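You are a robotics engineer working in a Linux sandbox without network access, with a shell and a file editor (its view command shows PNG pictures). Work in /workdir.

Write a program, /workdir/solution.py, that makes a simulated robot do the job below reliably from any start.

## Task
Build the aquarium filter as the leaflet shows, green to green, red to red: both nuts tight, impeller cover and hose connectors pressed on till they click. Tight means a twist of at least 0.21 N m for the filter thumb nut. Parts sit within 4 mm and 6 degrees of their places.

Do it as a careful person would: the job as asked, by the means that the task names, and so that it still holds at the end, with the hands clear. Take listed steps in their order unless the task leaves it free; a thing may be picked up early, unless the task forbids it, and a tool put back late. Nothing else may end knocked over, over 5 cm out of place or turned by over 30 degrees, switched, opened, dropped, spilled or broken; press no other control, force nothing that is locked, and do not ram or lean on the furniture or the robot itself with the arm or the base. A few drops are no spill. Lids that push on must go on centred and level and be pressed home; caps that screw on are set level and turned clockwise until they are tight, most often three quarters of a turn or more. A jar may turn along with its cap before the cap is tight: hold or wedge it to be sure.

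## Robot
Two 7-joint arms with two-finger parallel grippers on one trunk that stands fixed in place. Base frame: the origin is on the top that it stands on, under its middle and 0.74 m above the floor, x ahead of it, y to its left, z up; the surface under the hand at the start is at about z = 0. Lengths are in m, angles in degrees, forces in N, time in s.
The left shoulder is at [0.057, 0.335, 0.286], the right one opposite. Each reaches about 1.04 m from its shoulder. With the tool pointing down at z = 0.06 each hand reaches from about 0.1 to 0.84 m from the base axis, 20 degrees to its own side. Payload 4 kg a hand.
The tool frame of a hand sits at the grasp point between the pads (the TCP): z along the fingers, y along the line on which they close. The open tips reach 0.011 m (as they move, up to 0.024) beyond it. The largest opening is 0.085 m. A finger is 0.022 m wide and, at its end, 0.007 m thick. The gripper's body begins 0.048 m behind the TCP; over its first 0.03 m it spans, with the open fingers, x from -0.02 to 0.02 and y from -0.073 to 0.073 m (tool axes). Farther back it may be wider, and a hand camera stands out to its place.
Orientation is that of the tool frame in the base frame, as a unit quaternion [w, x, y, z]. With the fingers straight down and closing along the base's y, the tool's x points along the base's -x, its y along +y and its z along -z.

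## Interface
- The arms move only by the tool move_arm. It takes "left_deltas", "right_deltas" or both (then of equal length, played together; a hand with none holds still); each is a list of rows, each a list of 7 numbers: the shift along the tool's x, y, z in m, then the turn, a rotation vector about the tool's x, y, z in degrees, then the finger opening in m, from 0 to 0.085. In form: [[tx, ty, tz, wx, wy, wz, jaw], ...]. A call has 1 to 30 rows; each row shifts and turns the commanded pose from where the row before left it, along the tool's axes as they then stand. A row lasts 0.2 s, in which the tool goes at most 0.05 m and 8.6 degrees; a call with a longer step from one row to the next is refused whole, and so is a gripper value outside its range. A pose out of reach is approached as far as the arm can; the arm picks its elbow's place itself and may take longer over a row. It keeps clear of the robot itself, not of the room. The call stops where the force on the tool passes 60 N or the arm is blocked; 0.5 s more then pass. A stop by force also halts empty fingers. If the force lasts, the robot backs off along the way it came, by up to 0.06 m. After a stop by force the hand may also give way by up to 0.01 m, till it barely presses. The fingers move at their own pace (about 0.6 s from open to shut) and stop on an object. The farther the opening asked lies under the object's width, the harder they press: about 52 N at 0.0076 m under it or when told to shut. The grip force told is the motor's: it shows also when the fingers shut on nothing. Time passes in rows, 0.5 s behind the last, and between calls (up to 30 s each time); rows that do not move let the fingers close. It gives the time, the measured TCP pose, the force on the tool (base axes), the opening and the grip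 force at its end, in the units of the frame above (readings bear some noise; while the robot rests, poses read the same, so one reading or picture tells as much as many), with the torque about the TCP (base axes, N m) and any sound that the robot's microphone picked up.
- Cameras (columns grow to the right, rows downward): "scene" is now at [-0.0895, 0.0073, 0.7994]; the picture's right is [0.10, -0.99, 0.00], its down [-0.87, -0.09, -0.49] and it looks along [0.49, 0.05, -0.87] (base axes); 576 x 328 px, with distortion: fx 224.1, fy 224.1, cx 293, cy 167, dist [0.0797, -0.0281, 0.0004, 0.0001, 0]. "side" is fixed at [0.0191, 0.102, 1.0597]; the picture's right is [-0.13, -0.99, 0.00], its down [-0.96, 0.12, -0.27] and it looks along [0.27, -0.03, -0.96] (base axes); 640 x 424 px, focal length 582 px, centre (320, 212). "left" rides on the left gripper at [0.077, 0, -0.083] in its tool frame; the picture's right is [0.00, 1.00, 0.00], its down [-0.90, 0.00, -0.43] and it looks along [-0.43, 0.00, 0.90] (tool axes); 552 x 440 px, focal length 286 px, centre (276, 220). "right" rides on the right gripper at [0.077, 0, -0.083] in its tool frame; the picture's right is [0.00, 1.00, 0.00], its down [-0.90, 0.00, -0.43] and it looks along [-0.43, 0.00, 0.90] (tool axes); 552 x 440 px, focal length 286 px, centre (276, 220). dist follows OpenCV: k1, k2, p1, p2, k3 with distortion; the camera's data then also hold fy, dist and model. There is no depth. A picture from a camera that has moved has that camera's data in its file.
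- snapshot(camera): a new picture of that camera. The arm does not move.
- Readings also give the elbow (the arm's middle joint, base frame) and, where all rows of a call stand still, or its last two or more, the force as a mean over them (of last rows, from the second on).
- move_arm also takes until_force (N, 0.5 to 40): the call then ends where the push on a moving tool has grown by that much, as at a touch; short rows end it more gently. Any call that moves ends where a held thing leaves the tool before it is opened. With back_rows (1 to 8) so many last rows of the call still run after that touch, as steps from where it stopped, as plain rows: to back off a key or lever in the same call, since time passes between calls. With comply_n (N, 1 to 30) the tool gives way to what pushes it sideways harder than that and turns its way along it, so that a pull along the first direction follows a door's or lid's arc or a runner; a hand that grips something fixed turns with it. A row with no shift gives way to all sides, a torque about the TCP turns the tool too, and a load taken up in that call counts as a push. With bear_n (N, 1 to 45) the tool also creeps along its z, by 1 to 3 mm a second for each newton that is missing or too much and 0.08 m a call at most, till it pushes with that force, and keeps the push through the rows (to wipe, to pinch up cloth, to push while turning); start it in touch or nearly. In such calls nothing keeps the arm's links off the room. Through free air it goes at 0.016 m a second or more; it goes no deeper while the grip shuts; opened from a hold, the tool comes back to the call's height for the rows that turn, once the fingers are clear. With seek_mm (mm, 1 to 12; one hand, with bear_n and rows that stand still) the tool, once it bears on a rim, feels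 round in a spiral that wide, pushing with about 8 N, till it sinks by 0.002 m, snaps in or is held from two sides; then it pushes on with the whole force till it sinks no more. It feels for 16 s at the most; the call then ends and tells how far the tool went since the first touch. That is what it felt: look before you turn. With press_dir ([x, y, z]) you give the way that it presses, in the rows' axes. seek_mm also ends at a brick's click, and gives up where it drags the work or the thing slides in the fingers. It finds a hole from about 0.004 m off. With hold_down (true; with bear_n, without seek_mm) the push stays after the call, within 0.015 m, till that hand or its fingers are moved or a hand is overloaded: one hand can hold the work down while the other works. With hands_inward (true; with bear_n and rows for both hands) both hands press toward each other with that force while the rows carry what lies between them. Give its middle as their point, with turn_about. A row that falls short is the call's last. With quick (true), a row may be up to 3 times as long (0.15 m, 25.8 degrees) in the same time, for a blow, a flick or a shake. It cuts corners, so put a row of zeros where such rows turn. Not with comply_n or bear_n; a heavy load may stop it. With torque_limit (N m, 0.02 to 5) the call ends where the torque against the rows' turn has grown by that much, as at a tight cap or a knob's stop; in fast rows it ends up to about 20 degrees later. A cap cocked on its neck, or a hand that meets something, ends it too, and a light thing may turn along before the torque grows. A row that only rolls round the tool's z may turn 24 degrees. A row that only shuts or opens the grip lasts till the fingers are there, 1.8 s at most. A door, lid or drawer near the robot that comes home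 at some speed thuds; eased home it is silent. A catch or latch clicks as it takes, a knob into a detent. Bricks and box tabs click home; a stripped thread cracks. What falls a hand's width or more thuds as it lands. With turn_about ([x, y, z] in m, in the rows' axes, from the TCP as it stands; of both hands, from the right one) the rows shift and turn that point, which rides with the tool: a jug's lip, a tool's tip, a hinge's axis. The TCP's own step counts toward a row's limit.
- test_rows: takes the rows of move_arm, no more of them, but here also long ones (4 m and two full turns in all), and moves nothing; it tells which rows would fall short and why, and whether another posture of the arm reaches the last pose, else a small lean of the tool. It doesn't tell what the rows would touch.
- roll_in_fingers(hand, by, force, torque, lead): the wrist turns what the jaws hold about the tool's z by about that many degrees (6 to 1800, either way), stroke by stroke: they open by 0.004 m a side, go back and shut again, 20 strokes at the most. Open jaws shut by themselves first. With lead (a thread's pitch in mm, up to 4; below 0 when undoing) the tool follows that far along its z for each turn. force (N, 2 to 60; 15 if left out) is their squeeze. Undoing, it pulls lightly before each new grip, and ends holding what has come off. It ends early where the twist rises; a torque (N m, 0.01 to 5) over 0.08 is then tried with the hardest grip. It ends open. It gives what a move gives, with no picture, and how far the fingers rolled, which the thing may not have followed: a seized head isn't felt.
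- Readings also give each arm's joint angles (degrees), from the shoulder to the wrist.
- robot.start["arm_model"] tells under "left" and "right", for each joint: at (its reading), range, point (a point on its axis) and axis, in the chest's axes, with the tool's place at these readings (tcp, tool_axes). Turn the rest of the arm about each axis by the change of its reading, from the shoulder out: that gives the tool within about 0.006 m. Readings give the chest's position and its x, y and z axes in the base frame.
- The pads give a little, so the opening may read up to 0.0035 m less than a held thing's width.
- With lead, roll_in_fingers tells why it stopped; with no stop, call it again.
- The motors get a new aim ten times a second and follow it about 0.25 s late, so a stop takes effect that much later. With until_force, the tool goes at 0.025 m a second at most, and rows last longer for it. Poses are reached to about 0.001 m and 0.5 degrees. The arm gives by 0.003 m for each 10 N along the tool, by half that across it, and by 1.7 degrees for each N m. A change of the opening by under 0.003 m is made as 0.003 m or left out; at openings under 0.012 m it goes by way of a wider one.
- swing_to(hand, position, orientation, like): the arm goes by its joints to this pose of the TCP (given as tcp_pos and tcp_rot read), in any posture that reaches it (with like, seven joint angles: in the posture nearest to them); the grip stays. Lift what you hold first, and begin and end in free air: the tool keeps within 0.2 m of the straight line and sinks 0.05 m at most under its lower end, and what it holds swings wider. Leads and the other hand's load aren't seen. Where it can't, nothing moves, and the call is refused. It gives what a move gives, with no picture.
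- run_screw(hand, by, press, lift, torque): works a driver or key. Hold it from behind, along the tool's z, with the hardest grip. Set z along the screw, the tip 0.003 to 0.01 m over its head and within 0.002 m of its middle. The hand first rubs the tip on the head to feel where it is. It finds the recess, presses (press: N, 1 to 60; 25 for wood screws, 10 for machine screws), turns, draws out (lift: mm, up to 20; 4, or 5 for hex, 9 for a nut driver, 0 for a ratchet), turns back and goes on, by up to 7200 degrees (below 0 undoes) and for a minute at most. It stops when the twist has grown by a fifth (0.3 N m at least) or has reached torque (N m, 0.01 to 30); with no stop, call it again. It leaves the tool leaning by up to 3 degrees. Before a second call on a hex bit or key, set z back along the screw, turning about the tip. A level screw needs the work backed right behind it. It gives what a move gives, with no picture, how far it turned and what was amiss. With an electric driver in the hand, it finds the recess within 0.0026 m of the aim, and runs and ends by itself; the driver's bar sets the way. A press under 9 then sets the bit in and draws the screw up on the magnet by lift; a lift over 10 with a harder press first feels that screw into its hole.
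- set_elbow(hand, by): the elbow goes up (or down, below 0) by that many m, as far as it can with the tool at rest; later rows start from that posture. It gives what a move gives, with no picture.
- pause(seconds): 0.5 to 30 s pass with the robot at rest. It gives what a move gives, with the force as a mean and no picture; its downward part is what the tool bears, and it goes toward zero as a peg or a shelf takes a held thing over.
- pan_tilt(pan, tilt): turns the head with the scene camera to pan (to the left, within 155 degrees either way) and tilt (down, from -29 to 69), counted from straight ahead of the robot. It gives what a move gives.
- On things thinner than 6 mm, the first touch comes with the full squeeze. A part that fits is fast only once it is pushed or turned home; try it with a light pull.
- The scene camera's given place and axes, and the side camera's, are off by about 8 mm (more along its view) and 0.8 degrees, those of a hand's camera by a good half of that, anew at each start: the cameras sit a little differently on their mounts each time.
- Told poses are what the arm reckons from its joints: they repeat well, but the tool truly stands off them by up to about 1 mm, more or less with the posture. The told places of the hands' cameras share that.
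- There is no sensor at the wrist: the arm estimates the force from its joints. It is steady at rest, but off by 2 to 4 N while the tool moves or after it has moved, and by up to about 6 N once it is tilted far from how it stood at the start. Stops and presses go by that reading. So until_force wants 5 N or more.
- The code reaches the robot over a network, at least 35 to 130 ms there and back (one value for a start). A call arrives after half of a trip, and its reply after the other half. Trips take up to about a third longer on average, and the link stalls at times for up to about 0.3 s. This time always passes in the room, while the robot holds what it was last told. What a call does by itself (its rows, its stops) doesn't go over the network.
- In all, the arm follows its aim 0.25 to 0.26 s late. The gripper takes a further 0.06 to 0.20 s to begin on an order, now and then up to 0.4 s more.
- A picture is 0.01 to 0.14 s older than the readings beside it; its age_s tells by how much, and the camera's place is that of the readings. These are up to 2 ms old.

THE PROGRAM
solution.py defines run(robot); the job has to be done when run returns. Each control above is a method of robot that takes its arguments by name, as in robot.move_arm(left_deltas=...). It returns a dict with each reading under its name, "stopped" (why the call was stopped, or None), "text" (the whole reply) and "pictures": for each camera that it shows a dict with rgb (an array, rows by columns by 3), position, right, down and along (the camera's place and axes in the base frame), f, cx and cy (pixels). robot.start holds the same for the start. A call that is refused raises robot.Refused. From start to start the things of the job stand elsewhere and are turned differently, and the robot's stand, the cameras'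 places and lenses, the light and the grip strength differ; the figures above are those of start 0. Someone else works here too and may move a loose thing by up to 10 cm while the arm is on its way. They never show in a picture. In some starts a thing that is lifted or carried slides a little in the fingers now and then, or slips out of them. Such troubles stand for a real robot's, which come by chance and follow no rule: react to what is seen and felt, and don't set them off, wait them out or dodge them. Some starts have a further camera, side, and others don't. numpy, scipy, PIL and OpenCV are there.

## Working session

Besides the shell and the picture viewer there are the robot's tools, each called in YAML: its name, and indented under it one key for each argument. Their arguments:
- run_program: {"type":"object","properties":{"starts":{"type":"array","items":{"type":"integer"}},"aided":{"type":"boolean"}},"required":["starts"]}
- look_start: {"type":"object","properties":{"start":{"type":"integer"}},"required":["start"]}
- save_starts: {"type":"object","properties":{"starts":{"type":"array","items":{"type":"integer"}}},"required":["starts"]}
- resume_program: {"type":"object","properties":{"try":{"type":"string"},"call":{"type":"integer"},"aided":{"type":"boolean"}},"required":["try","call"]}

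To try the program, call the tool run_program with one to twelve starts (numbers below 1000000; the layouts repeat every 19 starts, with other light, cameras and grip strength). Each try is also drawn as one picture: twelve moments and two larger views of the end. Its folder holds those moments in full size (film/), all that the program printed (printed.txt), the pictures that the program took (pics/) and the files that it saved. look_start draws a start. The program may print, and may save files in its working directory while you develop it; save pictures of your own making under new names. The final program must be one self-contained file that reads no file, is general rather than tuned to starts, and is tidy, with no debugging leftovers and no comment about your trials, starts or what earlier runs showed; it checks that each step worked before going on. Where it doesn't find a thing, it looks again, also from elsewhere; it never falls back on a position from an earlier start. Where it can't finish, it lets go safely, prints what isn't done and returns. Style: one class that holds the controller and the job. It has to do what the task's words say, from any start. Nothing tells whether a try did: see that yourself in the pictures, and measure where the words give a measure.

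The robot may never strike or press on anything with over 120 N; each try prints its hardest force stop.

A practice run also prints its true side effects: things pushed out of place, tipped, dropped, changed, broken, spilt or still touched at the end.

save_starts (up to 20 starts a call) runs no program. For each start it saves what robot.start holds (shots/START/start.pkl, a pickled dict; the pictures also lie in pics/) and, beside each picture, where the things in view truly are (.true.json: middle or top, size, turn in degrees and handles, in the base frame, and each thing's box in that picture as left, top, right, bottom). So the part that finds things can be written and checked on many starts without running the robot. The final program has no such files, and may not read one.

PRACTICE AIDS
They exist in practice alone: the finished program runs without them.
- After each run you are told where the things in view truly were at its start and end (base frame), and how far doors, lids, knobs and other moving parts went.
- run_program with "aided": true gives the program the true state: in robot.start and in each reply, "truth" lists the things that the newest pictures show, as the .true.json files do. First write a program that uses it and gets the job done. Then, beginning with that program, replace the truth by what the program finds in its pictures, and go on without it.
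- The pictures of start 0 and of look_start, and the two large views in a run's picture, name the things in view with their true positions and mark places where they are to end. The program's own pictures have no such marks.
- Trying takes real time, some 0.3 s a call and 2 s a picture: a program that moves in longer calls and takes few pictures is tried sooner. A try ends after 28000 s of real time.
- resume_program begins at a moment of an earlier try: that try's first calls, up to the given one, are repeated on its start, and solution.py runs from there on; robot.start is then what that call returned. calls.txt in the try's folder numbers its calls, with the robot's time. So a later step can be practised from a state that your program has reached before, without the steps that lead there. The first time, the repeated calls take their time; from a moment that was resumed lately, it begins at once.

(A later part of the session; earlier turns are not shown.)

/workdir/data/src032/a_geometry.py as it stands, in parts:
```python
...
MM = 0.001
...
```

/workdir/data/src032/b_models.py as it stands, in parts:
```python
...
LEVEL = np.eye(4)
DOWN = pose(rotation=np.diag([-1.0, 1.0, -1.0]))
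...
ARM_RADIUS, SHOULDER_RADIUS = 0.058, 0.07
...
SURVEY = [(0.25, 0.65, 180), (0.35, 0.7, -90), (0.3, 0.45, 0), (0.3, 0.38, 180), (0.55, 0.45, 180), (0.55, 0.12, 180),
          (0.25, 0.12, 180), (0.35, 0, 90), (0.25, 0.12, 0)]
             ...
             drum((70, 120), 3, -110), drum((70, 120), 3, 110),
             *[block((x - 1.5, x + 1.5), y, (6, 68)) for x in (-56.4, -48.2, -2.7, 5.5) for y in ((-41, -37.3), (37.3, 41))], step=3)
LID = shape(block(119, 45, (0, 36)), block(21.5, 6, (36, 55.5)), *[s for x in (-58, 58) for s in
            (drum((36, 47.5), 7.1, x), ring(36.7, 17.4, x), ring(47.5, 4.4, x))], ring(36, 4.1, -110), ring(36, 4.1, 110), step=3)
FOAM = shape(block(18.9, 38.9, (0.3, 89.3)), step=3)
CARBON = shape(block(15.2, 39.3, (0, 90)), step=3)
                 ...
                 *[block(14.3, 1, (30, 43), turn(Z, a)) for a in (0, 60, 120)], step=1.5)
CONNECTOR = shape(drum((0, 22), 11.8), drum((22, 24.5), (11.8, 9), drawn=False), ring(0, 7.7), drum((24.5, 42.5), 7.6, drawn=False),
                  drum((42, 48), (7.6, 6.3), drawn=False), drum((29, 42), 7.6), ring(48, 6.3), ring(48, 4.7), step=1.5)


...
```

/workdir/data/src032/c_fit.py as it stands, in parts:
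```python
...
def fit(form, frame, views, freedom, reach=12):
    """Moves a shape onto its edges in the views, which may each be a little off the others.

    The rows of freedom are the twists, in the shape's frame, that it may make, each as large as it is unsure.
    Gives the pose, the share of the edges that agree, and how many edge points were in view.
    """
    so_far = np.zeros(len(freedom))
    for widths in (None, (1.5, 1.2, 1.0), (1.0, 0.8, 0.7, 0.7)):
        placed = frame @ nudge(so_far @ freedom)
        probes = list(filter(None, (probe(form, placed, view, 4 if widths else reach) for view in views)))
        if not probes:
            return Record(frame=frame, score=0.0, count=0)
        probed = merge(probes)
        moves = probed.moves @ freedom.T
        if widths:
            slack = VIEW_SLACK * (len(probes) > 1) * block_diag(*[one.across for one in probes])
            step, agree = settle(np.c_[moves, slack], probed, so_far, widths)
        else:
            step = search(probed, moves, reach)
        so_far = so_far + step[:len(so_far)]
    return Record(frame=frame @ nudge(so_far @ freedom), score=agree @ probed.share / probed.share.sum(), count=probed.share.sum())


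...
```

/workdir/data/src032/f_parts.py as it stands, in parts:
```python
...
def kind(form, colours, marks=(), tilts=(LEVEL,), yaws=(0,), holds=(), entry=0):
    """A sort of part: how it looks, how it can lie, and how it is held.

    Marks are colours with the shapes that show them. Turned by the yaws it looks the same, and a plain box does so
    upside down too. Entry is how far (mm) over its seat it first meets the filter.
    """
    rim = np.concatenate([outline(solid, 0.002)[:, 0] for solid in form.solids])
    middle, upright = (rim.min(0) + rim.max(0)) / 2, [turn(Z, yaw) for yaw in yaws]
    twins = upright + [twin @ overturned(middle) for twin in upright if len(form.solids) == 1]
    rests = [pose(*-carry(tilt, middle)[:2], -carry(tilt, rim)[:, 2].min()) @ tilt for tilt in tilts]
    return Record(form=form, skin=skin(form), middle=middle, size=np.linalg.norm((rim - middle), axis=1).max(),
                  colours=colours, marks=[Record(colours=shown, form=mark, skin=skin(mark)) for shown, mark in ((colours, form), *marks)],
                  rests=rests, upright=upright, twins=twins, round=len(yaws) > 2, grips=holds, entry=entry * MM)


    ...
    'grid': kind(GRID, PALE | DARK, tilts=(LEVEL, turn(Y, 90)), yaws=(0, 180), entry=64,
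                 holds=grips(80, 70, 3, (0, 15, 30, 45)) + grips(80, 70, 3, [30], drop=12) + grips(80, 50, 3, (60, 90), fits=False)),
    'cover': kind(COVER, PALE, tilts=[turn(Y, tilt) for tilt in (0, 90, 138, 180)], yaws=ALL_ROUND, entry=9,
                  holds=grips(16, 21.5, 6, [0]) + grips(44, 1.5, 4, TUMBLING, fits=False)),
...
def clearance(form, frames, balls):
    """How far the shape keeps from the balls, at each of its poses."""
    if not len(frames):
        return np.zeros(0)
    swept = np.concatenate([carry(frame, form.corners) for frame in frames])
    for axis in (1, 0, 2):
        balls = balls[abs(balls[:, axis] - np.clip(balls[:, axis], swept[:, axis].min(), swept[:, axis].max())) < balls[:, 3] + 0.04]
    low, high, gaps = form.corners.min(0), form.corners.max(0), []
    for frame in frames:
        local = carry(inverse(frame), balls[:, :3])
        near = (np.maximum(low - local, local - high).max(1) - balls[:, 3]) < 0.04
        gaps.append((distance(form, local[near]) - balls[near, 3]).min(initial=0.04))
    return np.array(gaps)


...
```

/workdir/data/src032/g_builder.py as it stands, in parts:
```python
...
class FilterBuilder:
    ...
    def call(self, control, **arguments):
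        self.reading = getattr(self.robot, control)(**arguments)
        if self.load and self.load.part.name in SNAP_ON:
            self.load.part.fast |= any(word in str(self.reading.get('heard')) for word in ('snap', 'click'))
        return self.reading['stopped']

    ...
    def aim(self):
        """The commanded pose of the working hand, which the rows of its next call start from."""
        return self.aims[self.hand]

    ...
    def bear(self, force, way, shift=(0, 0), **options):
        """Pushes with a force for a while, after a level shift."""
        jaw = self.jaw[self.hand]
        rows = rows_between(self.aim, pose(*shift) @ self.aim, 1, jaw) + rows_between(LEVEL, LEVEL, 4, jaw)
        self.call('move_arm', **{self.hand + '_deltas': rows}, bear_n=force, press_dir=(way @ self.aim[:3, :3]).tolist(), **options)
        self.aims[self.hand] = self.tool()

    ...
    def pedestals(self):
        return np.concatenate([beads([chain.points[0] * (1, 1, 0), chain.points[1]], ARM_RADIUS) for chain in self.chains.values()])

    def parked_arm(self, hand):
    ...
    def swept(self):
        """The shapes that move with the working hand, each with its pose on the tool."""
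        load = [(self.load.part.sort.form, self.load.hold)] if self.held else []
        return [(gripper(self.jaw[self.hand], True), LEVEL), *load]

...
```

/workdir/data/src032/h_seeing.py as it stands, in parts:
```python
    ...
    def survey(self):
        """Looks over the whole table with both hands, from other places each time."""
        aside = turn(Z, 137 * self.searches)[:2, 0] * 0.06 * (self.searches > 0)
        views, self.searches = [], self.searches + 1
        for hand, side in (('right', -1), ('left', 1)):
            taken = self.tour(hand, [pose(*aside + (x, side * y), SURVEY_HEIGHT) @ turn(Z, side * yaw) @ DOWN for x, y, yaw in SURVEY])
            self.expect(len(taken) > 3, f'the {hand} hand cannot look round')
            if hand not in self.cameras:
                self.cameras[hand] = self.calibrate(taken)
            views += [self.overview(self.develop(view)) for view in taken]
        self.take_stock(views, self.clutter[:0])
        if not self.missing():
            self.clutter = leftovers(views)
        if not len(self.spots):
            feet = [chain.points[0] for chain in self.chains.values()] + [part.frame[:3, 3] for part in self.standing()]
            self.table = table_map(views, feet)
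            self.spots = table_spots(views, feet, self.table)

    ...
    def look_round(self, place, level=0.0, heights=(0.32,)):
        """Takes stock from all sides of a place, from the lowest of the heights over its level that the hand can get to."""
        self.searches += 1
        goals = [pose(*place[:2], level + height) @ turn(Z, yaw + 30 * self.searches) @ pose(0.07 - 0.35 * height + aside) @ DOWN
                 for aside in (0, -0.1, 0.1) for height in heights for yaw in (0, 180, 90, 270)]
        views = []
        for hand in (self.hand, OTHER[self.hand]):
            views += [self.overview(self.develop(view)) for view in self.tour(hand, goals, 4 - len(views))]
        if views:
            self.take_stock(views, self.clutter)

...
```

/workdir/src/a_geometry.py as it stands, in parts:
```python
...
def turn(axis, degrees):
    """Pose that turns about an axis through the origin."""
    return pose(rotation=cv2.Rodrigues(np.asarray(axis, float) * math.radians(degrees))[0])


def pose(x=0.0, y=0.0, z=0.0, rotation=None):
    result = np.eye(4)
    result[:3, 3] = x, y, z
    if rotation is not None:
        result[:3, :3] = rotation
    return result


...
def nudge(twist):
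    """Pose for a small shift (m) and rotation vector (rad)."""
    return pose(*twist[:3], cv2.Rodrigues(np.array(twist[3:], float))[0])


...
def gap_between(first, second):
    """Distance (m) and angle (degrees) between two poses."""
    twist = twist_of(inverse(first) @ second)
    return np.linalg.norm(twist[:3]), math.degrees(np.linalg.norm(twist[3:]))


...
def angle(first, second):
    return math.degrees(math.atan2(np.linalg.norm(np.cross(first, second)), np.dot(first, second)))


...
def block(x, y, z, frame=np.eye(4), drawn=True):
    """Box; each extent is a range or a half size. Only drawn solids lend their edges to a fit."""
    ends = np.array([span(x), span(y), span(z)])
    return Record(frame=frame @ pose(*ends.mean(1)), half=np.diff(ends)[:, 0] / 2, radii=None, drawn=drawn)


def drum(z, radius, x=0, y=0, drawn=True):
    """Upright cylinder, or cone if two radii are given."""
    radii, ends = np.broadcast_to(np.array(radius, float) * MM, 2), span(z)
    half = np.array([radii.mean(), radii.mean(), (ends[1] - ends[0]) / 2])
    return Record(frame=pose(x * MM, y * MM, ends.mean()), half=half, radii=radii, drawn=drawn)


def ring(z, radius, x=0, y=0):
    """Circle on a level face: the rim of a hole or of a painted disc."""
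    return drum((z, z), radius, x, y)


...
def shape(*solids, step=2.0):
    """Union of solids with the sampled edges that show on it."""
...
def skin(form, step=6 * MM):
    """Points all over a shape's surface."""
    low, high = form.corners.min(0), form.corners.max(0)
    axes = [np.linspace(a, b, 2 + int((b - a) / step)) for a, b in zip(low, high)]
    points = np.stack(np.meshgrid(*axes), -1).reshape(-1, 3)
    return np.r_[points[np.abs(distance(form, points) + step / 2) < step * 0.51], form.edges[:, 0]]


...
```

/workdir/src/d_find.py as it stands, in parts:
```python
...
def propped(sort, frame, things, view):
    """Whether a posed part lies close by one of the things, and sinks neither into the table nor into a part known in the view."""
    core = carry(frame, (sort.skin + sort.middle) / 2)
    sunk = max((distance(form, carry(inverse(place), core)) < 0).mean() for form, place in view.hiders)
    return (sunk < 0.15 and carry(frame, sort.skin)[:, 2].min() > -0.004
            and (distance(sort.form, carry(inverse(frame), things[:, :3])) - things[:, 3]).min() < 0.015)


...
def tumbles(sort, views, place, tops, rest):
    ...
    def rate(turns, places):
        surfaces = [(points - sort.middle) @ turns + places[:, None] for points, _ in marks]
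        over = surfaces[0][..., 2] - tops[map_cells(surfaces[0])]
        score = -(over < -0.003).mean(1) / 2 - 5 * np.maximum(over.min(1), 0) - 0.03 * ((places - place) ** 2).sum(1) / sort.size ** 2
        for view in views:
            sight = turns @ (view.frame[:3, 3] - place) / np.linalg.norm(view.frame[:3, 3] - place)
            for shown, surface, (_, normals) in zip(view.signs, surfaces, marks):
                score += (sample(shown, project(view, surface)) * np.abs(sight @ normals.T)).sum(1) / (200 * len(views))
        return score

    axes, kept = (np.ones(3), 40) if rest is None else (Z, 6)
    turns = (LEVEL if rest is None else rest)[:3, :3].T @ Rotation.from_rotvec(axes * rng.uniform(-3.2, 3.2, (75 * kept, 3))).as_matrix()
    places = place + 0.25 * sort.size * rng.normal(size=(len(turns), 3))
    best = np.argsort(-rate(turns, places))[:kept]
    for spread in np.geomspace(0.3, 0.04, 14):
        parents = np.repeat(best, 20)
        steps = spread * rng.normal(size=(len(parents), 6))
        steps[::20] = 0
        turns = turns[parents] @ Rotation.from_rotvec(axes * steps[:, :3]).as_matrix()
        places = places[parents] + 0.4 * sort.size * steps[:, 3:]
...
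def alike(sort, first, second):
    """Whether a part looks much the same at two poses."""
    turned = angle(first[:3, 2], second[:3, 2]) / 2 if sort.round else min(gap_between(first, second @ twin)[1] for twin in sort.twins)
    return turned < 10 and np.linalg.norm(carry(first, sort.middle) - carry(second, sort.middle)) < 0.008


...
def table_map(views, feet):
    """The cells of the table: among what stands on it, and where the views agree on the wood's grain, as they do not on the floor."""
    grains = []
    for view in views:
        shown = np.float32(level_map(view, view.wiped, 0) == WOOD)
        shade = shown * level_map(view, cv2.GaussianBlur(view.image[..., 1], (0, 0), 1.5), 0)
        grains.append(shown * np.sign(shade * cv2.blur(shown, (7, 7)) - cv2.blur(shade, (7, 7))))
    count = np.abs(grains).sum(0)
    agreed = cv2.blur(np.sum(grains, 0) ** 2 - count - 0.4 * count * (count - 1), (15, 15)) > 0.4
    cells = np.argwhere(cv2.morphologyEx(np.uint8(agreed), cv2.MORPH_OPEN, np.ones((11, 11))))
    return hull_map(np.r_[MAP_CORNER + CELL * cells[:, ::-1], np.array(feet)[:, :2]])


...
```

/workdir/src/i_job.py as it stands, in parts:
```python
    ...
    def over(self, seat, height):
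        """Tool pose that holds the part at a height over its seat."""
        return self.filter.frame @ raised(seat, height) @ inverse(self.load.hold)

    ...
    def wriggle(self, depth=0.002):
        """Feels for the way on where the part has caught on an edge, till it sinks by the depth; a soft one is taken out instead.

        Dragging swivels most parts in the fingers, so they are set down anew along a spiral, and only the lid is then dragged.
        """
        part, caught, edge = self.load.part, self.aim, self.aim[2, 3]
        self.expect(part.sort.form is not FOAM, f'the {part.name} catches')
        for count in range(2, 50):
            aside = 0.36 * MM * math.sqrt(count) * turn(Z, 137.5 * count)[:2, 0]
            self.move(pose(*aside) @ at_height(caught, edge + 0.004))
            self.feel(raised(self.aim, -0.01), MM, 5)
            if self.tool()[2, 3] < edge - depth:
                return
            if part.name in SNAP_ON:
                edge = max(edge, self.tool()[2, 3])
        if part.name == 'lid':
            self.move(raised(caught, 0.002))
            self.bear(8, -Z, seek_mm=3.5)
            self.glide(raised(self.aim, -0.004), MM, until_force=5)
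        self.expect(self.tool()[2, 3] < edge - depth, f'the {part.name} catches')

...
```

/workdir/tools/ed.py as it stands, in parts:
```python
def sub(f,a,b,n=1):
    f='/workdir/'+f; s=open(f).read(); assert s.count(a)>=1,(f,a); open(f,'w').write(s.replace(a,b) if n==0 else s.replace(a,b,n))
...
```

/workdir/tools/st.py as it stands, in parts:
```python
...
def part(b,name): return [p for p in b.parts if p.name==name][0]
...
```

```bash
cd /workdir/tools && cat > e.py <<'E'
from ed import *
sub('src/b_models.py', "for y in ((-41, -37.3), (37.3, 41))], step=3)", "for y in ((-41, -37.3), (37.3, 41))],\n             step=3)")
sub('src/b_models.py', """LID = shape(block(119, 45, (0, 36)), block(21.5, 6, (36, 55.5)), *[s for x in (-58, 58) for s in
            (drum((36, 47.5), 7.1, x), ring(36.7, 17.4, x), ring(47.5, 4.4, x))], ring(36, 4.1, -110), ring(36, 4.1, 110), step=3)""",
"""LID = shape(block(119, 45, (0, 36)), block(21.5, 6, (36, 55.5)),
            *[solid for x in (-58, 58) for solid in (drum((36, 47.5), 7.1, x), ring(36.7, 17.4, x), ring(47.5, 4.4, x))],
            ring(36, 4.1, -110), ring(36, 4.1, 110), step=3)""")
sub('src/b_models.py', """ring(0, 7.7), drum((24.5, 42.5), 7.6, drawn=False),
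                  drum((42, 48), (7.6, 6.3), drawn=False), drum((29, 42), 7.6), ring(48, 6.3)""", """ring(0, 7.7),
                  drum((24.5, 42.5), 7.6, drawn=False), drum((42, 48), (7.6, 6.3), drawn=False),
                  drum((29, 42), 7.6), ring(48, 6.3)""")
sub('src/c_fit.py', "    return Record(frame=frame @ nudge(so_far @ freedom), score=agree @ probed.share / probed.share.sum(), count=probed.share.sum())",
"    count = probed.share.sum()\n    return Record(frame=frame @ nudge(so_far @ freedom), score=agree @ probed.share / count, count=count)")
sub('src/d_find.py', "and sinks neither into the table nor into a part known in the view.", "and sinks neither into the table nor into a known part.")
sub('src/d_find.py', " - 5 * np.maximum(over.min(1), 0) - 0.03 * ((places", " - 5 * np.maximum(over.min(1), 0)\n        score = score - 0.03 * ((places")
sub('src/d_find.py', "    turns = (LEVEL if rest is None else rest)[:3, :3].T @ Rotation.from_rotvec(axes * rng.uniform(-3.2, 3.2, (75 * kept, 3))).as_matrix()",
"    turns = tilt[:3, :3].T @ Rotation.from_rotvec(axes * rng.uniform(-3.2, 3.2, (75 * kept, 3))).as_matrix()")
sub('src/d_find.py', "axes, kept = (np.ones(3), 40) if rest is None else (Z, 6)", "tilt, axes, kept = (LEVEL, np.ones(3), 40) if rest is None else (rest, Z, 6)")
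sub('src/d_find.py', "    turned = angle(first[:3, 2], second[:3, 2]) / 2 if sort.round else min(gap_between(first, second @ twin)[1] for twin in sort.twins)",
"    turned = (angle(first[:3, 2], second[:3, 2]) / 2 if sort.round\n              else min(gap_between(first, second @ twin)[1] for twin in sort.twins))")
sub('src/d_find.py', "The cells of the table: among what stands on it, and where the views agree on the wood's grain, as they do not on the floor.", "The cells of the table: among what stands on it, and where the views agree on the grain (on the floor they do not).")
sub('src/f_parts.py', """                  colours=colours, marks=[Record(colours=shown, form=mark, skin=skin(mark)) for shown, mark in ((colours, form), *marks)],
                  rests=rests, upright=upright, twins=twins, round=len(yaws) > 2, grips=holds, entry=entry * MM)""",
"""                  colours=colours, marks=marks, rests=rests, upright=upright, twins=twins, round=len(yaws) > 2,
                  grips=holds, entry=entry * MM)""")
sub('src/f_parts.py', "    return Record(form=form, skin=skin(form), middle=middle,", "    marks = [Record(colours=shown, form=mark, skin=skin(mark)) for shown, mark in ((colours, form), *marks)]\n    return Record(form=form, skin=skin(form), middle=middle,")
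sub('src/f_parts.py', " + grips(80, 70, 3, [30], drop=12) + grips(80, 50", " + grips(80, 70, 3, [30], drop=12)\n                 + grips(80, 50")
sub('src/f_parts.py', "        balls = balls[abs(balls[:, axis] - np.clip(balls[:, axis], swept[:, axis].min(), swept[:, axis].max())) < balls[:, 3] + 0.04]",
"        nearest = np.clip(balls[:, axis], swept[:, axis].min(), swept[:, axis].max())\n        balls = balls[abs(balls[:, axis] - nearest) < balls[:, 3] + 0.04]")
sub('src/g_builder.py', "        self.call('move_arm', **{self.hand + '_deltas': rows}, bear_n=force, press_dir=(way @ self.aim[:3, :3]).tolist(), **options)",
"        along = (way @ self.aim[:3, :3]).tolist()\n        self.call('move_arm', **{self.hand + '_deltas': rows}, bear_n=force, press_dir=along, **options)")
sub('src/g_builder.py', "chain.points[1]], ARM_RADIUS) for chain in self.chains.values()])", "chain.points[1]], ARM_RADIUS)\n                               for chain in self.chains.values()])")
sub('src/h_seeing.py', "turn(Z, side * yaw) @ DOWN for x, y, yaw in SURVEY])", "turn(Z, side * yaw) @ DOWN\n                                     for x, y, yaw in SURVEY])")
sub('src/h_seeing.py', """        goals = [pose(*place[:2], level + height) @ turn(Z, yaw + 30 * self.searches) @ pose(0.07 - 0.35 * height + aside) @ DOWN
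""", """        hub = pose(*place[:2], level) @ turn(Z, 30 * self.searches)
        goals = [hub @ turn(Z, yaw) @ pose(0.07 - 0.35 * height + aside, 0, height) @ DOWN
""")
sub('src/i_job.py', "Feels for the way on where the part has caught on an edge, till it sinks by the depth; a soft one is taken out instead.", "Feels for the way on where the part has caught, till it sinks by the depth; a soft one is taken out instead.")
E
python3 e.py; cd ..; awk 'length>128{print FILENAME":"FNR": "$0}' src/*.py; python3 tools/build.py; cd /workdir && python3 -c "import solution" && rm -rf data/src033 && cp -r src data/src033; python3 -c "print([(s,s%19) for s in range(1007,1019)])"
```

```text
2094 lines
[(1007, 0), (1008, 1), (1009, 2), (1010, 3), (1011, 4), (1012, 5), (1013, 6), (1014, 7), (1015, 8), (1016, 9), (1017, 10), (1018, 11)]
```

run_program:
  starts: [1007,1008,1009,1010,1011,1012,1013,1014,1015,1016,1017,1018]

```text
start 1007: the program ran to its end; ended at 1594 s after 682 calls; force stops 0; side effects: none; picture: runs/033_start1007/film.png
truly, at the start (base frame, m): filter case middle [0.309, 0.07, 0.06], turned -89.0 degrees; filter impeller middle [0.166, 0.185, 0.022], turned 175.0 degrees; filter grid middle [0.282, 0.359, 0.05], turned -102.0 degrees; filter grid middle [0.273, 0.315, 0.05], turned -102.0 degrees; black filter foam middle [0.45, 0.264, 0.045], turned -62.0 degrees; blue filter foam middle [0.441, 0.169, 0.045], turned -152.0 degrees; carbon cartridge middle [0.456, 0.374, 0.045], turned 159.0 degrees; filter lid middle [0.44, -0.038, 0.028], turned 100.0 degrees; impeller cover middle [0.247, -0.113, 0.017], turned -145.0 degrees; filter thumb nut middle [0.228, -0.203, 0.009], turned 85.0 degrees; filter thumb nut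 middle [0.262, -0.269, 0.009], turned -164.0 degrees; green hose connector middle [0.367, -0.205, 0.011], turned -158.0 degrees; red hose connector middle [0.211, -0.326, 0.011], turned -21.0 degrees; aquarium filter leaflet middle [0.623, 0.018, 0.133], turned -91.0 degrees; fountain crown middle [0.385, 0.468, 0.01], turned -90.0 degrees; drip stand middle [0.272, 0.311, 0.013], turned -102.0 degrees
truly, at the end (base frame, m): filter case middle [0.309, 0.072, 0.06], turned -89.0 degrees; filter impeller middle [0.31, 0.001, 0.054], turned -149.0 degrees; filter grid middle [0.308, 0.124, 0.051], turned -89.0 degrees; filter grid middle [0.309, 0.07, 0.051], turned -89.0 degrees; black filter foam middle [0.308, 0.149, 0.051], turned -89.0 degrees; blue filter foam middle [0.309, 0.099, 0.051], turned 91.0 degrees; carbon cartridge middle [0.31, 0.047, 0.051], turned 91.0 degrees; filter lid middle [0.309, 0.071, 0.098], turned -89.0 degrees; impeller cover middle [0.31, 0.001, 0.077], turned -109.0 degrees; filter thumb nut middle [0.307, 0.182, 0.114], turned 129.0 degrees; filter thumb nut middle [0.311, -0.038, 0.114], turned -124.0 degrees; green hose connector middle [0.308, 0.129, 0.13], turned -8.0 degrees; red hose connector middle [0.31, 0.013, 0.13], turned -30.0 degrees; drip stand middle [0.272, 0.311, 0.013], turned -103.0 degrees; aquarium filter leaflet middle [0.623, 0.018, 0.133], turned -91.0 degrees; fountain crown middle [0.385, 0.468, 0.01], turned -90.0 degrees

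start 1008: the program ran to its end; ended at 1627 s after 659 calls; force stops 0; side effects: none; picture: runs/033_start1008/film.png
truly, at the start (base frame, m): filter case middle [0.291, 0.065, 0.06], turned -89.0 degrees; filter impeller middle [0.207, -0.013, 0.022], turned 136.0 degrees; filter grid middle [0.263, 0.361, 0.05], turned -81.0 degrees; filter grid middle [0.27, 0.317, 0.05], turned -81.0 degrees; black filter foam middle [0.406, 0.393, 0.045], turned 120.0 degrees; blue filter foam middle [0.398, 0.157, 0.045], turned 81.0 degrees; carbon cartridge middle [0.11, 0.106, 0.045], turned 48.0 degrees; filter lid middle [0.429, -0.032, 0.028], turned -95.0 degrees; impeller cover middle [0.322, -0.132, 0.017], turned 176.0 degrees; filter thumb nut middle [0.115, -0.02, 0.009], turned 50.0 degrees; filter thumb nut middle [0.387, -0.227, 0.009], turned 167.0 degrees; green hose connector middle [0.053, -0.151, 0.011], turned -51.0 degrees; red hose connector middle [0.112, -0.081, 0.011], turned -179.0 degrees; fountain crown middle [0.385, 0.468, 0.01], turned -90.0 degrees; small fountain tier middle [0.405, 0.56, 0.017], turned -90.0 degrees; fountain tower middle [0.42, 0.67, 0.077], turned -90.0 degrees
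truly, at the end (base frame, m): filter case middle [0.291, 0.065, 0.06], turned -90.0 degrees; filter impeller middle [0.291, -0.006, 0.054], turned 30.0 degrees; filter grid middle [0.291, 0.117, 0.051], turned -90.0 degrees; filter grid middle [0.292, 0.064, 0.051], turned -90.0 degrees; black filter foam middle [0.291, 0.143, 0.051], turned 91.0 degrees; blue filter foam middle [0.291, 0.086, 0.051], turned 90.0 degrees; carbon cartridge middle [0.291, 0.042, 0.051], turned 90.0 degrees; filter lid middle [0.292, 0.065, 0.098], turned -90.0 degrees; impeller cover middle [0.292, -0.005, 0.077], turned -176.0 degrees; filter thumb nut middle [0.292, -0.045, 0.114], turned 72.0 degrees; filter thumb nut middle [0.291, 0.175, 0.114], turned 123.0 degrees; green hose connector middle [0.292, 0.123, 0.13], turned -24.0 degrees; red hose connector middle [0.292, 0.008, 0.13], turned 170.0 degrees; drip stand middle [0.271, 0.313, 0.013], turned -81.0 degrees; aquarium filter leaflet middle [0.633, 0.017, 0.133], turned -87.0 degrees

start 1009: the program ran to its end; ended at 2148 s after 1078 calls; force stops 0; side effects: none; picture: runs/033_start1009/film.png
truly, at the start (base frame, m): filter case middle [0.059, -0.687, 0.06], turned 64.0 degrees; filter impeller middle [0.227, -0.084, 0.022], turned 83.0 degrees; filter grid middle [0.112, -0.142, 0.05], turned -78.0 degrees; filter grid middle [0.122, -0.186, 0.05], turned -78.0 degrees; black filter foam middle [0.329, -0.08, 0.045], turned -89.0 degrees; blue filter foam middle [0.505, -0.119, 0.045], turned 104.0 degrees; carbon cartridge middle [0.37, -0.295, 0.045], turned 76.0 degrees; filter lid middle [0.397, -0.518, 0.028], turned -94.0 degrees; impeller cover middle [0.176, -0.503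, 0.017], turned 56.0 degrees; filter thumb nut middle [0.307, -0.602, 0.009], turned 50.0 degrees; filter thumb nut middle [0.247, -0.677, 0.009], turned -49.0 degrees; green hose connector middle [0.186, -0.413, 0.011], turned 161.0 degrees; red hose connector middle [0.434, -0.691, 0.011], turned -32.0 degrees; fountain crown middle [0.335, 0.018, 0.01], turned -90.0 degrees; small fountain tier middle [0.355, 0.11, 0.017], turned -90.0 degrees; fountain tower middle [0.37, 0.22, 0.077], turned -90.0 degrees
truly, at the end (base frame, m): filter case middle [0.06, -0.687, 0.06], turned 63.0 degrees; filter impeller middle [0.093, -0.624, 0.054], turned 2.0 degrees; filter grid middle [0.061, -0.686, 0.051], turned 63.0 degrees; filter grid middle [0.036, -0.734, 0.051], turned 63.0 degrees; black filter foam middle [0.026, -0.756, 0.051], turned 62.0 degrees; blue filter foam middle [0.051, -0.709, 0.051], turned -118.0 degrees; carbon cartridge middle [0.07, -0.666, 0.051], turned -117.0 degrees; filter lid middle [0.06, -0.688, 0.098], turned 63.0 degrees; impeller cover middle [0.093, -0.624, 0.077], turned -63.0 degrees; filter thumb nut middle [0.01, -0.785, 0.114], turned 64.0 degrees; filter thumb nut middle [0.111, -0.589, 0.114], turned -44.0 degrees; green hose connector middle [0.034, -0.74, 0.13], turned -18.0 degrees; red hose connector middle [0.087, -0.637, 0.13], turned -158.0 degrees

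start 1010: the program ran to its end; ended at 2134 s after 901 calls; force stops 0; side effects: none; picture: runs/033_start1010/film.png
truly, at the start (base frame, m): filter case middle [0.221, 0.061, 0.06], turned -26.0 degrees; filter impeller middle [0.485, 0.313, 0.022], turned 89.0 degrees; filter grid middle [0.221, 0.334, 0.05], turned -84.0 degrees; filter grid middle [0.226, 0.289, 0.05], turned -84.0 degrees; black filter foam middle [0.38, 0.303, 0.045], turned -95.0 degrees; blue filter foam middle [0.358, 0.196, 0.045], turned -100.0 degrees; carbon cartridge middle [0.477, 0.144, 0.045], turned 28.0 degrees; filter lid middle [0.453, -0.074, 0.028], turned -84.0 degrees; impeller cover middle [0.19, -0.099, 0.017], turned 43.0 degrees; filter thumb nut middle [0.267, -0.111, 0.009], turned 93.0 degrees; filter thumb nut middle [0.318, -0.092, 0.009], turned -2.0 degrees; green hose connector middle [0.157, -0.223, 0.011], turned 59.0 degrees; red hose connector middle [0.355, -0.318, 0.011], turned -43.0 degrees; aquarium filter leaflet middle [0.641, 0.057, 0.133], turned -91.0 degrees; fountain crown middle [0.385, 0.468, 0.01], turned -90.0 degrees; drip stand middle [0.227, 0.285, 0.013], turned -84.0 degrees
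truly, at the end (base frame, m): filter case middle [0.22, 0.062, 0.06], turned -26.0 degrees; filter impeller middle [0.284, 0.03, 0.054], turned 34.0 degrees; filter grid middle [0.222, 0.062, 0.051], turned -26.0 degrees; filter grid middle [0.173, 0.085, 0.051], turned -26.0 degrees; black filter foam middle [0.151, 0.096, 0.051], turned -26.0 degrees; blue filter foam middle [0.199, 0.073, 0.051], turned -26.0 degrees; carbon cartridge middle [0.243, 0.05, 0.051], turned -27.0 degrees; filter lid middle [0.221, 0.061, 0.098], turned -27.0 degrees; impeller cover middle [0.283, 0.031, 0.077], turned 50.0 degrees; filter thumb nut middle [0.122, 0.111, 0.114], turned 119.0 degrees; filter thumb nut middle [0.319, 0.013, 0.114], turned -50.0 degrees; green hose connector middle [0.169, 0.088, 0.13], turned -56.0 degrees; red hose connector middle [0.273, 0.035, 0.13], turned 3.0 degrees; drip stand middle [0.227, 0.284, 0.013], turned -84.0 degrees

start 1011: the program ran to its end; ended at 2081 s after 815 calls; force stops 0; side effects: none; picture: runs/033_start1011/film.png
truly, at the start (base frame, m): filter case middle [0.272, -0.102, 0.06], turned -91.0 degrees; filter impeller middle [0.298, 0.055, 0.012], turned 10.0 degrees; filter grid middle [0.247, 0.185, 0.05], turned -55.0 degrees; filter grid middle [0.273, 0.148, 0.05], turned -55.0 degrees; black filter foam middle [0.408, 0.116, 0.045], turned -159.0 degrees; blue filter foam middle [0.488, 0.031, 0.045], turned -165.0 degrees; carbon cartridge middle [0.396, 0.006, 0.045], turned 74.0 degrees; filter lid middle [0.444, -0.189, 0.028], turned -90.0 degrees; impeller cover middle [0.117, -0.234, 0.017], turned 139.0 degrees; filter thumb nut middle [0.337, -0.395, 0.009], turned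 -172.0 degrees; filter thumb nut middle [0.221, -0.336, 0.009], turned -156.0 degrees; green hose connector middle [0.423, -0.411, 0.012], turned -35.0 degrees; red hose connector middle [0.275, -0.464, 0.011], turned -24.0 degrees; aquarium filter leaflet middle [0.639, -0.115, 0.133], turned -91.0 degrees
truly, at the end (base frame, m): filter case middle [0.271, -0.103, 0.06], turned -91.0 degrees; filter impeller middle [0.27, -0.173, 0.054], turned -91.0 degrees; filter grid middle [0.272, -0.05, 0.051], turned -91.0 degrees; filter grid middle [0.272, -0.103, 0.051], turned -91.0 degrees; black filter foam middle [0.273, -0.023, 0.051], turned 89.0 degrees; blue filter foam middle [0.273, -0.075, 0.051], turned -92.0 degrees; carbon cartridge middle [0.272, -0.127, 0.051], turned 89.0 degrees; filter lid middle [0.272, -0.102, 0.098], turned -91.0 degrees; impeller cover middle [0.27, -0.173, 0.077], turned -100.0 degrees; filter thumb nut middle [0.27, -0.213, 0.114], turned 152.0 degrees; filter thumb nut middle [0.273, 0.007, 0.114], turned -124.0 degrees; green hose connector middle [0.273, -0.044, 0.13], turned -30.0 degrees; red hose connector middle [0.271, -0.16, 0.13], turned -2.0 degrees; drip stand middle [0.276, 0.144, 0.013], turned -55.0 degrees; aquarium filter leaflet middle [0.639, -0.115, 0.133], turned -91.0 degrees; fountain motor base middle [0.32, 0.67, 0.051], turned -90.0 degrees

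start 1012: the program ran to its end; ended at 1404 s after 592 calls; force stops 0; side effects: none; picture: runs/033_start1012/film.png
truly, at the start (base frame, m): filter case middle [0.192, -0.03, 0.06], turned -82.0 degrees; filter impeller middle [0.021, 0.163, 0.022], turned -97.0 degrees; filter grid middle [0.219, 0.234, 0.05], turned -106.0 degrees; filter grid middle [0.206, 0.191, 0.05], turned -106.0 degrees; black filter foam middle [0.397, 0.201, 0.045], turned 109.0 degrees; blue filter foam middle [0.298, 0.34, 0.045], turned 121.0 degrees; carbon cartridge middle [0.321, 0.033, 0.045], turned -97.0 degrees; filter lid middle [0.352, -0.132, 0.028], turned -89.0 degrees; impeller cover middle [0.073, -0.12, 0.017], turned 110.0 degrees; filter thumb nut middle [0.175, -0.225, 0.009], turned 77.0 degrees; filter thumb nut middle [0.286, -0.303, 0.009], turned -136.0 degrees; green hose connector middle [0.064, -0.232, 0.011], turned -13.0 degrees; red hose connector middle [0.223, -0.317, 0.011], turned 170.0 degrees; aquarium filter leaflet middle [0.533, -0.06, 0.133], turned -88.0 degrees; mailer leaflet middle [0.761, -0.07, 0.133], turned 90.0 degrees
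truly, at the end (base frame, m): filter case middle [0.193, -0.028, 0.06], turned -83.0 degrees; filter impeller middle [0.201, -0.098, 0.054], turned -144.0 degrees; filter grid middle [0.187, 0.024, 0.051], turned -83.0 degrees; filter grid middle [0.194, -0.03, 0.051], turned -83.0 degrees; black filter foam middle [0.185, 0.05, 0.051], turned 97.0 degrees; blue filter foam middle [0.191, -0.003, 0.051], turned 97.0 degrees; carbon cartridge middle [0.196, -0.053, 0.051], turned -84.0 degrees; filter lid middle [0.193, -0.028, 0.098], turned -83.0 degrees; impeller cover middle [0.201, -0.098, 0.077], turned 118.0 degrees; filter thumb nut middle [0.18, 0.081, 0.114], turned 134.0 degrees; filter thumb nut middle [0.206, -0.138, 0.114], turned -159.0 degrees; green hose connector middle [0.186, 0.029, 0.13], turned 141.0 degrees; red hose connector middle [0.2, -0.086, 0.13], turned -5.0 degrees; drip stand middle [0.205, 0.187, 0.013], turned -106.0 degrees; fountain motor base middle [0.22, 0.77, 0.051], turned -90.0 degrees; aquarium filter leaflet middle [0.533, -0.06, 0.133], turned -88.0 degrees

start 1013: the program ran to its end; ended at 1358 s after 587 calls; force stops 0; side effects: none; picture: runs/033_start1013/film.png
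truly, at the start (base frame, m): filter case middle [0.298, -0.017, 0.06], turned -97.0 degrees; filter impeller middle [0.155, 0.107, 0.022], turned 110.0 degrees; filter grid middle [0.243, 0.319, 0.05], turned -102.0 degrees; filter grid middle [0.233, 0.275, 0.05], turned -102.0 degrees; black filter foam middle [0.464, 0.392, 0.045], turned 71.0 degrees; blue filter foam middle [0.397, 0.184, 0.045], turned -12.0 degrees; carbon cartridge middle [0.148, -0.015, 0.045], turned 120.0 degrees; filter lid middle [0.439, -0.056, 0.028], turned 89.0 degrees; impeller cover middle [0.06, -0.078, 0.017], turned -101.0 degrees; filter thumb nut middle [0.329, 0.142, 0.009], turned 4.0 degrees; filter thumb nut middle [0.308, -0.199, 0.009], turned 27.0 degrees; green hose connector middle [0.319, -0.266, 0.011], turned -160.0 degrees; red hose connector middle [0.367, -0.332, 0.011], turned 140.0 degrees; aquarium filter leaflet middle [0.625, -0.022, 0.133], turned -86.0 degrees; drip stand middle [0.232, 0.27, 0.013], turned -102.0 degrees; fountain crown middle [0.385, 0.418, 0.01], turned -90.0 degrees
truly, at the end (base frame, m): filter case middle [0.298, -0.016, 0.06], turned -97.0 degrees; filter impeller middle [0.29, -0.086, 0.054], turned 143.0 degrees; filter grid middle [0.298, -0.017, 0.051], turned 83.0 degrees; filter grid middle [0.304, 0.036, 0.051], turned -97.0 degrees; black filter foam middle [0.308, 0.062, 0.051], turned -97.0 degrees; blue filter foam middle [0.301, 0.01, 0.051], turned -97.0 degrees; carbon cartridge middle [0.295, -0.04, 0.051], turned 83.0 degrees; filter lid middle [0.298, -0.016, 0.098], turned -97.0 degrees; impeller cover middle [0.29, -0.086, 0.077], turned -78.0 degrees; filter thumb nut middle [0.285, -0.125, 0.114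], turned 9.0 degrees; filter thumb nut middle [0.311, 0.093, 0.114], turned 93.0 degrees; green hose connector middle [0.305, 0.041, 0.13], turned 165.0 degrees; red hose connector middle [0.291, -0.074, 0.13], turned 150.0 degrees; drip stand middle [0.233, 0.27, 0.013], turned -102.0 degrees; aquarium filter leaflet middle [0.625, -0.022, 0.133], turned -86.0 degrees

start 1014: the program ran to its end; ended at 1636 s after 692 calls; force stops 0; side effects: none; picture: runs/033_start1014/film.png
truly, at the start (base frame, m): filter case middle [0.282, -0.038, 0.06], turned -89.0 degrees; filter impeller middle [0.286, 0.234, 0.022], turned -158.0 degrees; filter grid middle [0.156, 0.25, 0.05], turned -62.0 degrees; filter grid middle [0.177, 0.211, 0.05], turned -62.0 degrees; black filter foam middle [0.411, 0.242, 0.045], turned 74.0 degrees; blue filter foam middle [0.404, 0.138, 0.045], turned -95.0 degrees; carbon cartridge middle [0.473, 0.048, 0.045], turned 103.0 degrees; filter lid middle [0.432, -0.126, 0.028], turned 72.0 degrees; impeller cover middle [0.094, -0.069, 0.017], turned 65.0 degrees; filter thumb nut middle [0.179, -0.131, 0.009], turned -26.0 degrees; filter thumb nut middle [0.409, -0.323, 0.009], turned -124.0 degrees; green hose connector middle [0.23, -0.267, 0.011], turned -34.0 degrees; red hose connector middle [0.159, -0.298, 0.011], turned -64.0 degrees; aquarium filter leaflet middle [0.631, -0.032, 0.133], turned -91.0 degrees
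truly, at the end (base frame, m): filter case middle [0.282, -0.037, 0.06], turned -89.0 degrees; filter impeller middle [0.283, -0.108, 0.054], turned -90.0 degrees; filter grid middle [0.282, -0.038, 0.051], turned 91.0 degrees; filter grid middle [0.281, 0.015, 0.051], turned 90.0 degrees; black filter foam middle [0.28, 0.04, 0.051], turned -90.0 degrees; blue filter foam middle [0.28, -0.014, 0.051], turned -90.0 degrees; carbon cartridge middle [0.282, -0.061, 0.051], turned 90.0 degrees; filter lid middle [0.281, -0.037, 0.098], turned -90.0 degrees; impeller cover middle [0.283, -0.108, 0.077], turned 64.0 degrees; filter thumb nut middle [0.281, 0.073, 0.114], turned -123.0 degrees; filter thumb nut middle [0.283, -0.147, 0.115], turned -143.0 degrees; green hose connector middle [0.281, 0.021, 0.13], turned -28.0 degrees; red hose connector middle [0.282, -0.094, 0.13], turned 32.0 degrees; drip stand middle [0.179, 0.207, 0.013], turned -62.0 degrees; aquarium filter leaflet middle [0.631, -0.032, 0.133], turned -91.0 degrees

start 1015: the program ran to its end; ended at 1410 s after 591 calls; force stops 0; side effects: none; picture: runs/033_start1015/film.png
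truly, at the start (base frame, m): filter case middle [0.177, -0.155, 0.06], turned -108.0 degrees; filter impeller middle [0.402, 0.121, 0.022], turned 111.0 degrees; filter grid middle [0.238, 0.185, 0.05], turned -86.0 degrees; filter grid middle [0.242, 0.14, 0.05], turned -86.0 degrees; black filter foam middle [0.115, 0.051, 0.045], turned -23.0 degrees; blue filter foam middle [0.399, -0.051, 0.045], turned 6.0 degrees; carbon cartridge middle [0.412, 0.194, 0.045], turned -78.0 degrees; filter lid middle [0.382, -0.266, 0.028], turned -79.0 degrees; impeller cover middle [0.14, -0.344, 0.017], turned 90.0 degrees; filter thumb nut middle [0.21, -0.33, 0.009], turned -49.0 degrees; filter thumb nut middle [0.264, -0.363, 0.009], turned -25.0 degrees; green hose connector middle [0.166, -0.449, 0.011], turned -124.0 degrees; red hose connector middle [0.292, -0.422, 0.011], turned -4.0 degrees; aquarium filter leaflet middle [0.579, -0.073, 0.133], turned -91.0 degrees; mailer leaflet middle [0.811, -0.17, 0.133], turned 90.0 degrees
truly, at the end (base frame, m): filter case middle [0.212, -0.134, 0.06], turned -96.0 degrees; filter impeller middle [0.203, -0.204, 0.054], turned 84.0 degrees; filter grid middle [0.211, -0.135, 0.051], turned -97.0 degrees; filter grid middle [0.218, -0.081, 0.051], turned -96.0 degrees; black filter foam middle [0.22, -0.055, 0.051], turned 84.0 degrees; blue filter foam middle [0.213, -0.107, 0.051], turned -96.0 degrees; carbon cartridge middle [0.208, -0.158, 0.051], turned -96.0 degrees; filter lid middle [0.211, -0.134, 0.098], turned -96.0 degrees; impeller cover middle [0.204, -0.204, 0.077], turned -6.0 degrees; filter thumb nut middle [0.224, -0.025, 0.114], turned -21.0 degrees; filter thumb nut middle [0.199, -0.243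, 0.115], turned -73.0 degrees; green hose connector middle [0.217, -0.076, 0.13], turned 114.0 degrees; red hose connector middle [0.205, -0.191, 0.131], turned 174.0 degrees; drip stand middle [0.242, 0.136, 0.013], turned -86.0 degrees; fountain motor base middle [0.27, 0.67, 0.051], turned -90.0 degrees; aquarium filter leaflet middle [0.579, -0.073, 0.133], turned -91.0 degrees

start 1016: the program ran to its end; ended at 1324 s after 550 calls; force stops 0; side effects: none; picture: runs/033_start1016/film.png
truly, at the start (base frame, m): filter case middle [0.299, -0.12, 0.06], turned -80.0 degrees; filter impeller middle [0.254, 0.103, 0.022], turned 56.0 degrees; filter grid middle [0.209, 0.263, 0.05], turned -70.0 degrees; filter grid middle [0.225, 0.221, 0.05], turned -70.0 degrees; black filter foam middle [0.535, 0.236, 0.045], turned -95.0 degrees; blue filter foam middle [0.37, 0.19, 0.045], turned 131.0 degrees; carbon cartridge middle [0.446, 0.037, 0.045], turned -48.0 degrees; filter lid middle [0.446, -0.154, 0.028], turned -89.0 degrees; impeller cover middle [0.113, 0.016, 0.017], turned 139.0 degrees; filter thumb nut middle [0.161, -0.129, 0.009], turned 171.0 degrees; filter thumb nut middle [0.344, -0.297, 0.009], turned 164.0 degrees; green hose connector middle [0.268, -0.325, 0.011], turned -79.0 degrees; red hose connector middle [0.27, -0.425, 0.011], turned 97.0 degrees; aquarium filter leaflet middle [0.627, -0.113, 0.133], turned -85.0 degrees
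truly, at the end (base frame, m): filter case middle [0.3, -0.12, 0.06], turned -80.0 degrees; filter impeller middle [0.312, -0.19, 0.054], turned -19.0 degrees; filter grid middle [0.29, -0.069, 0.051], turned 100.0 degrees; filter grid middle [0.3, -0.122, 0.051], turned -79.0 degrees; black filter foam middle [0.285, -0.043, 0.051], turned -80.0 degrees; blue filter foam middle [0.297, -0.097, 0.051], turned 101.0 degrees; carbon cartridge middle [0.303, -0.143, 0.051], turned -80.0 degrees; filter lid middle [0.3, -0.119, 0.098], turned -80.0 degrees; impeller cover middle [0.312, -0.19, 0.077], turned 31.0 degrees; filter thumb nut middle [0.319, -0.229, 0.114], turned -110.0 degrees; filter thumb nut middle [0.28, -0.012, 0.114], turned -110.0 degrees; green hose connector middle [0.29, -0.062, 0.13], turned 10.0 degrees; red hose connector middle [0.31, -0.176, 0.13], turned -40.0 degrees; aquarium filter leaflet middle [0.627, -0.113, 0.133], turned -85.0 degrees; drip stand middle [0.226, 0.217, 0.013], turned -70.0 degrees; fountain motor base middle [0.32, 0.72, 0.051], turned -90.0 degrees

start 1017: the program ran to its end; ended at 1854 s after 783 calls; force stops 0; side effects: none; picture: runs/033_start1017/film.png
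truly, at the start (base frame, m): filter case middle [0.229, -0.088, 0.06], turned -92.0 degrees; filter impeller middle [0.454, 0.067, 0.022], turned 98.0 degrees; filter grid middle [0.179, 0.181, 0.05], turned -109.0 degrees; filter grid middle [0.165, 0.139, 0.05], turned -109.0 degrees; black filter foam middle [0.408, 0.207, 0.045], turned -96.0 degrees; blue filter foam middle [0.304, 0.166, 0.045], turned -98.0 degrees; carbon cartridge middle [0.331, 0.314, 0.045], turned 95.0 degrees; filter lid middle [0.391, -0.147, 0.028], turned -101.0 degrees; impeller cover middle [0.369, 0.045, 0.017], turned 28.0 degrees; filter thumb nut middle [0.153, -0.251, 0.009], turned -132.0 degrees; filter thumb nut middle [0.076, -0.194, 0.009], turned 113.0 degrees; green hose connector middle [0.313, -0.35, 0.011], turned 148.0 degrees; red hose connector middle [0.264, -0.294, 0.011], turned -2.0 degrees; aquarium filter leaflet middle [0.587, -0.072, 0.133], turned -91.0 degrees; drip stand middle [0.163, 0.135, 0.013], turned -109.0 degrees; fountain crown middle [0.335, 0.368, 0.01], turned -90.0 degrees
truly, at the end (base frame, m): filter case middle [0.23, -0.088, 0.06], turned -91.0 degrees; filter impeller middle [0.228, -0.158, 0.054], turned 89.0 degrees; filter grid middle [0.231, -0.036, 0.051], turned -91.0 degrees; filter grid middle [0.23, -0.089, 0.051], turned -92.0 degrees; black filter foam middle [0.231, -0.009, 0.051], turned -92.0 degrees; blue filter foam middle [0.229, -0.063, 0.051], turned -92.0 degrees; carbon cartridge middle [0.23, -0.11, 0.051], turned -91.0 degrees; filter lid middle [0.23, -0.088, 0.098], turned -91.0 degrees; impeller cover middle [0.228, -0.158, 0.077], turned -3.0 degrees; filter thumb nut middle [0.232, 0.022, 0.114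], turned -123.0 degrees; filter thumb nut middle [0.227, -0.198, 0.114], turned 33.0 degrees; green hose connector middle [0.231, -0.03, 0.13], turned -156.0 degrees; red hose connector middle [0.228, -0.146, 0.13], turned -60.0 degrees; drip stand middle [0.163, 0.135, 0.013], turned -109.0 degrees; fountain motor base middle [0.27, 0.72, 0.051], turned -90.0 degrees; aquarium filter leaflet middle [0.587, -0.072, 0.133], turned -91.0 degrees

start 1018: the program ran to its end; ended at 1587 s after 473 calls; force stops 0; side effects: none; picture: runs/033_start1018/film.png
truly, at the start (base frame, m): filter case middle [0.226, -0.046, 0.06], turned -93.0 degrees; filter impeller middle [0.076, -0.027, 0.022], turned -5.0 degrees; filter grid middle [0.18, 0.242, 0.05], turned -102.0 degrees; filter grid middle [0.171, 0.197, 0.05], turned -102.0 degrees; black filter foam middle [0.463, 0.295, 0.045], turned 113.0 degrees; blue filter foam middle [0.321, 0.191, 0.045], turned 37.0 degrees; carbon cartridge middle [0.089, -0.107, 0.045], turned -15.0 degrees; filter lid middle [0.367, -0.109, 0.028], turned 102.0 degrees; impeller cover middle [0.233, -0.347, 0.017], turned 178.0 degrees; filter thumb nut middle [0.108, -0.184, 0.009], turned 89.0 degrees; filter thumb nut middle [0.204, -0.251, 0.009], turned -95.0 degrees; green hose connector middle [0.139, -0.398, 0.011], turned -29.0 degrees; red hose connector middle [0.022, -0.208, 0.011], turned -93.0 degrees; aquarium filter leaflet middle [0.576, -0.054, 0.133], turned -87.0 degrees
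truly, at the end (base frame, m): filter case middle [0.226, -0.046, 0.06], turned -93.0 degrees; filter impeller middle [0.221, -0.065, 0.018], turned -87.0 degrees; filter grid middle [0.18, 0.242, 0.05], turned -102.0 degrees; filter grid middle [0.171, 0.197, 0.05], turned -102.0 degrees; black filter foam middle [0.463, 0.295, 0.045], turned 113.0 degrees; blue filter foam middle [0.321, 0.191, 0.045], turned 37.0 degrees; carbon cartridge middle [0.089, -0.107, 0.045], turned -15.0 degrees; filter lid middle [0.367, -0.109, 0.028], turned 102.0 degrees; impeller cover middle [0.233, -0.347, 0.017], turned 178.0 degrees; filter thumb nut middle [0.108, -0.184, 0.009], turned 89.0 degrees; filter thumb nut middle [0.204, -0.251, 0.009], turned -95.0 degrees; green hose connector middle [0.139, -0.398, 0.011], turned -29.0 degrees; red hose connector middle [0.022, -0.208, 0.011], turned -93.0 degrees; drip stand middle [0.17, 0.193, 0.013], turned -102.0 degrees; aquarium filter leaflet middle [0.576, -0.054, 0.133], turned -87.0 degrees
Stopped: no hand can take the impeller. Not fitted: impeller, cover, grid, grid, carbon cartridge, blue foam, black foam, lid, nut, nut, red connector, green connector.
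```

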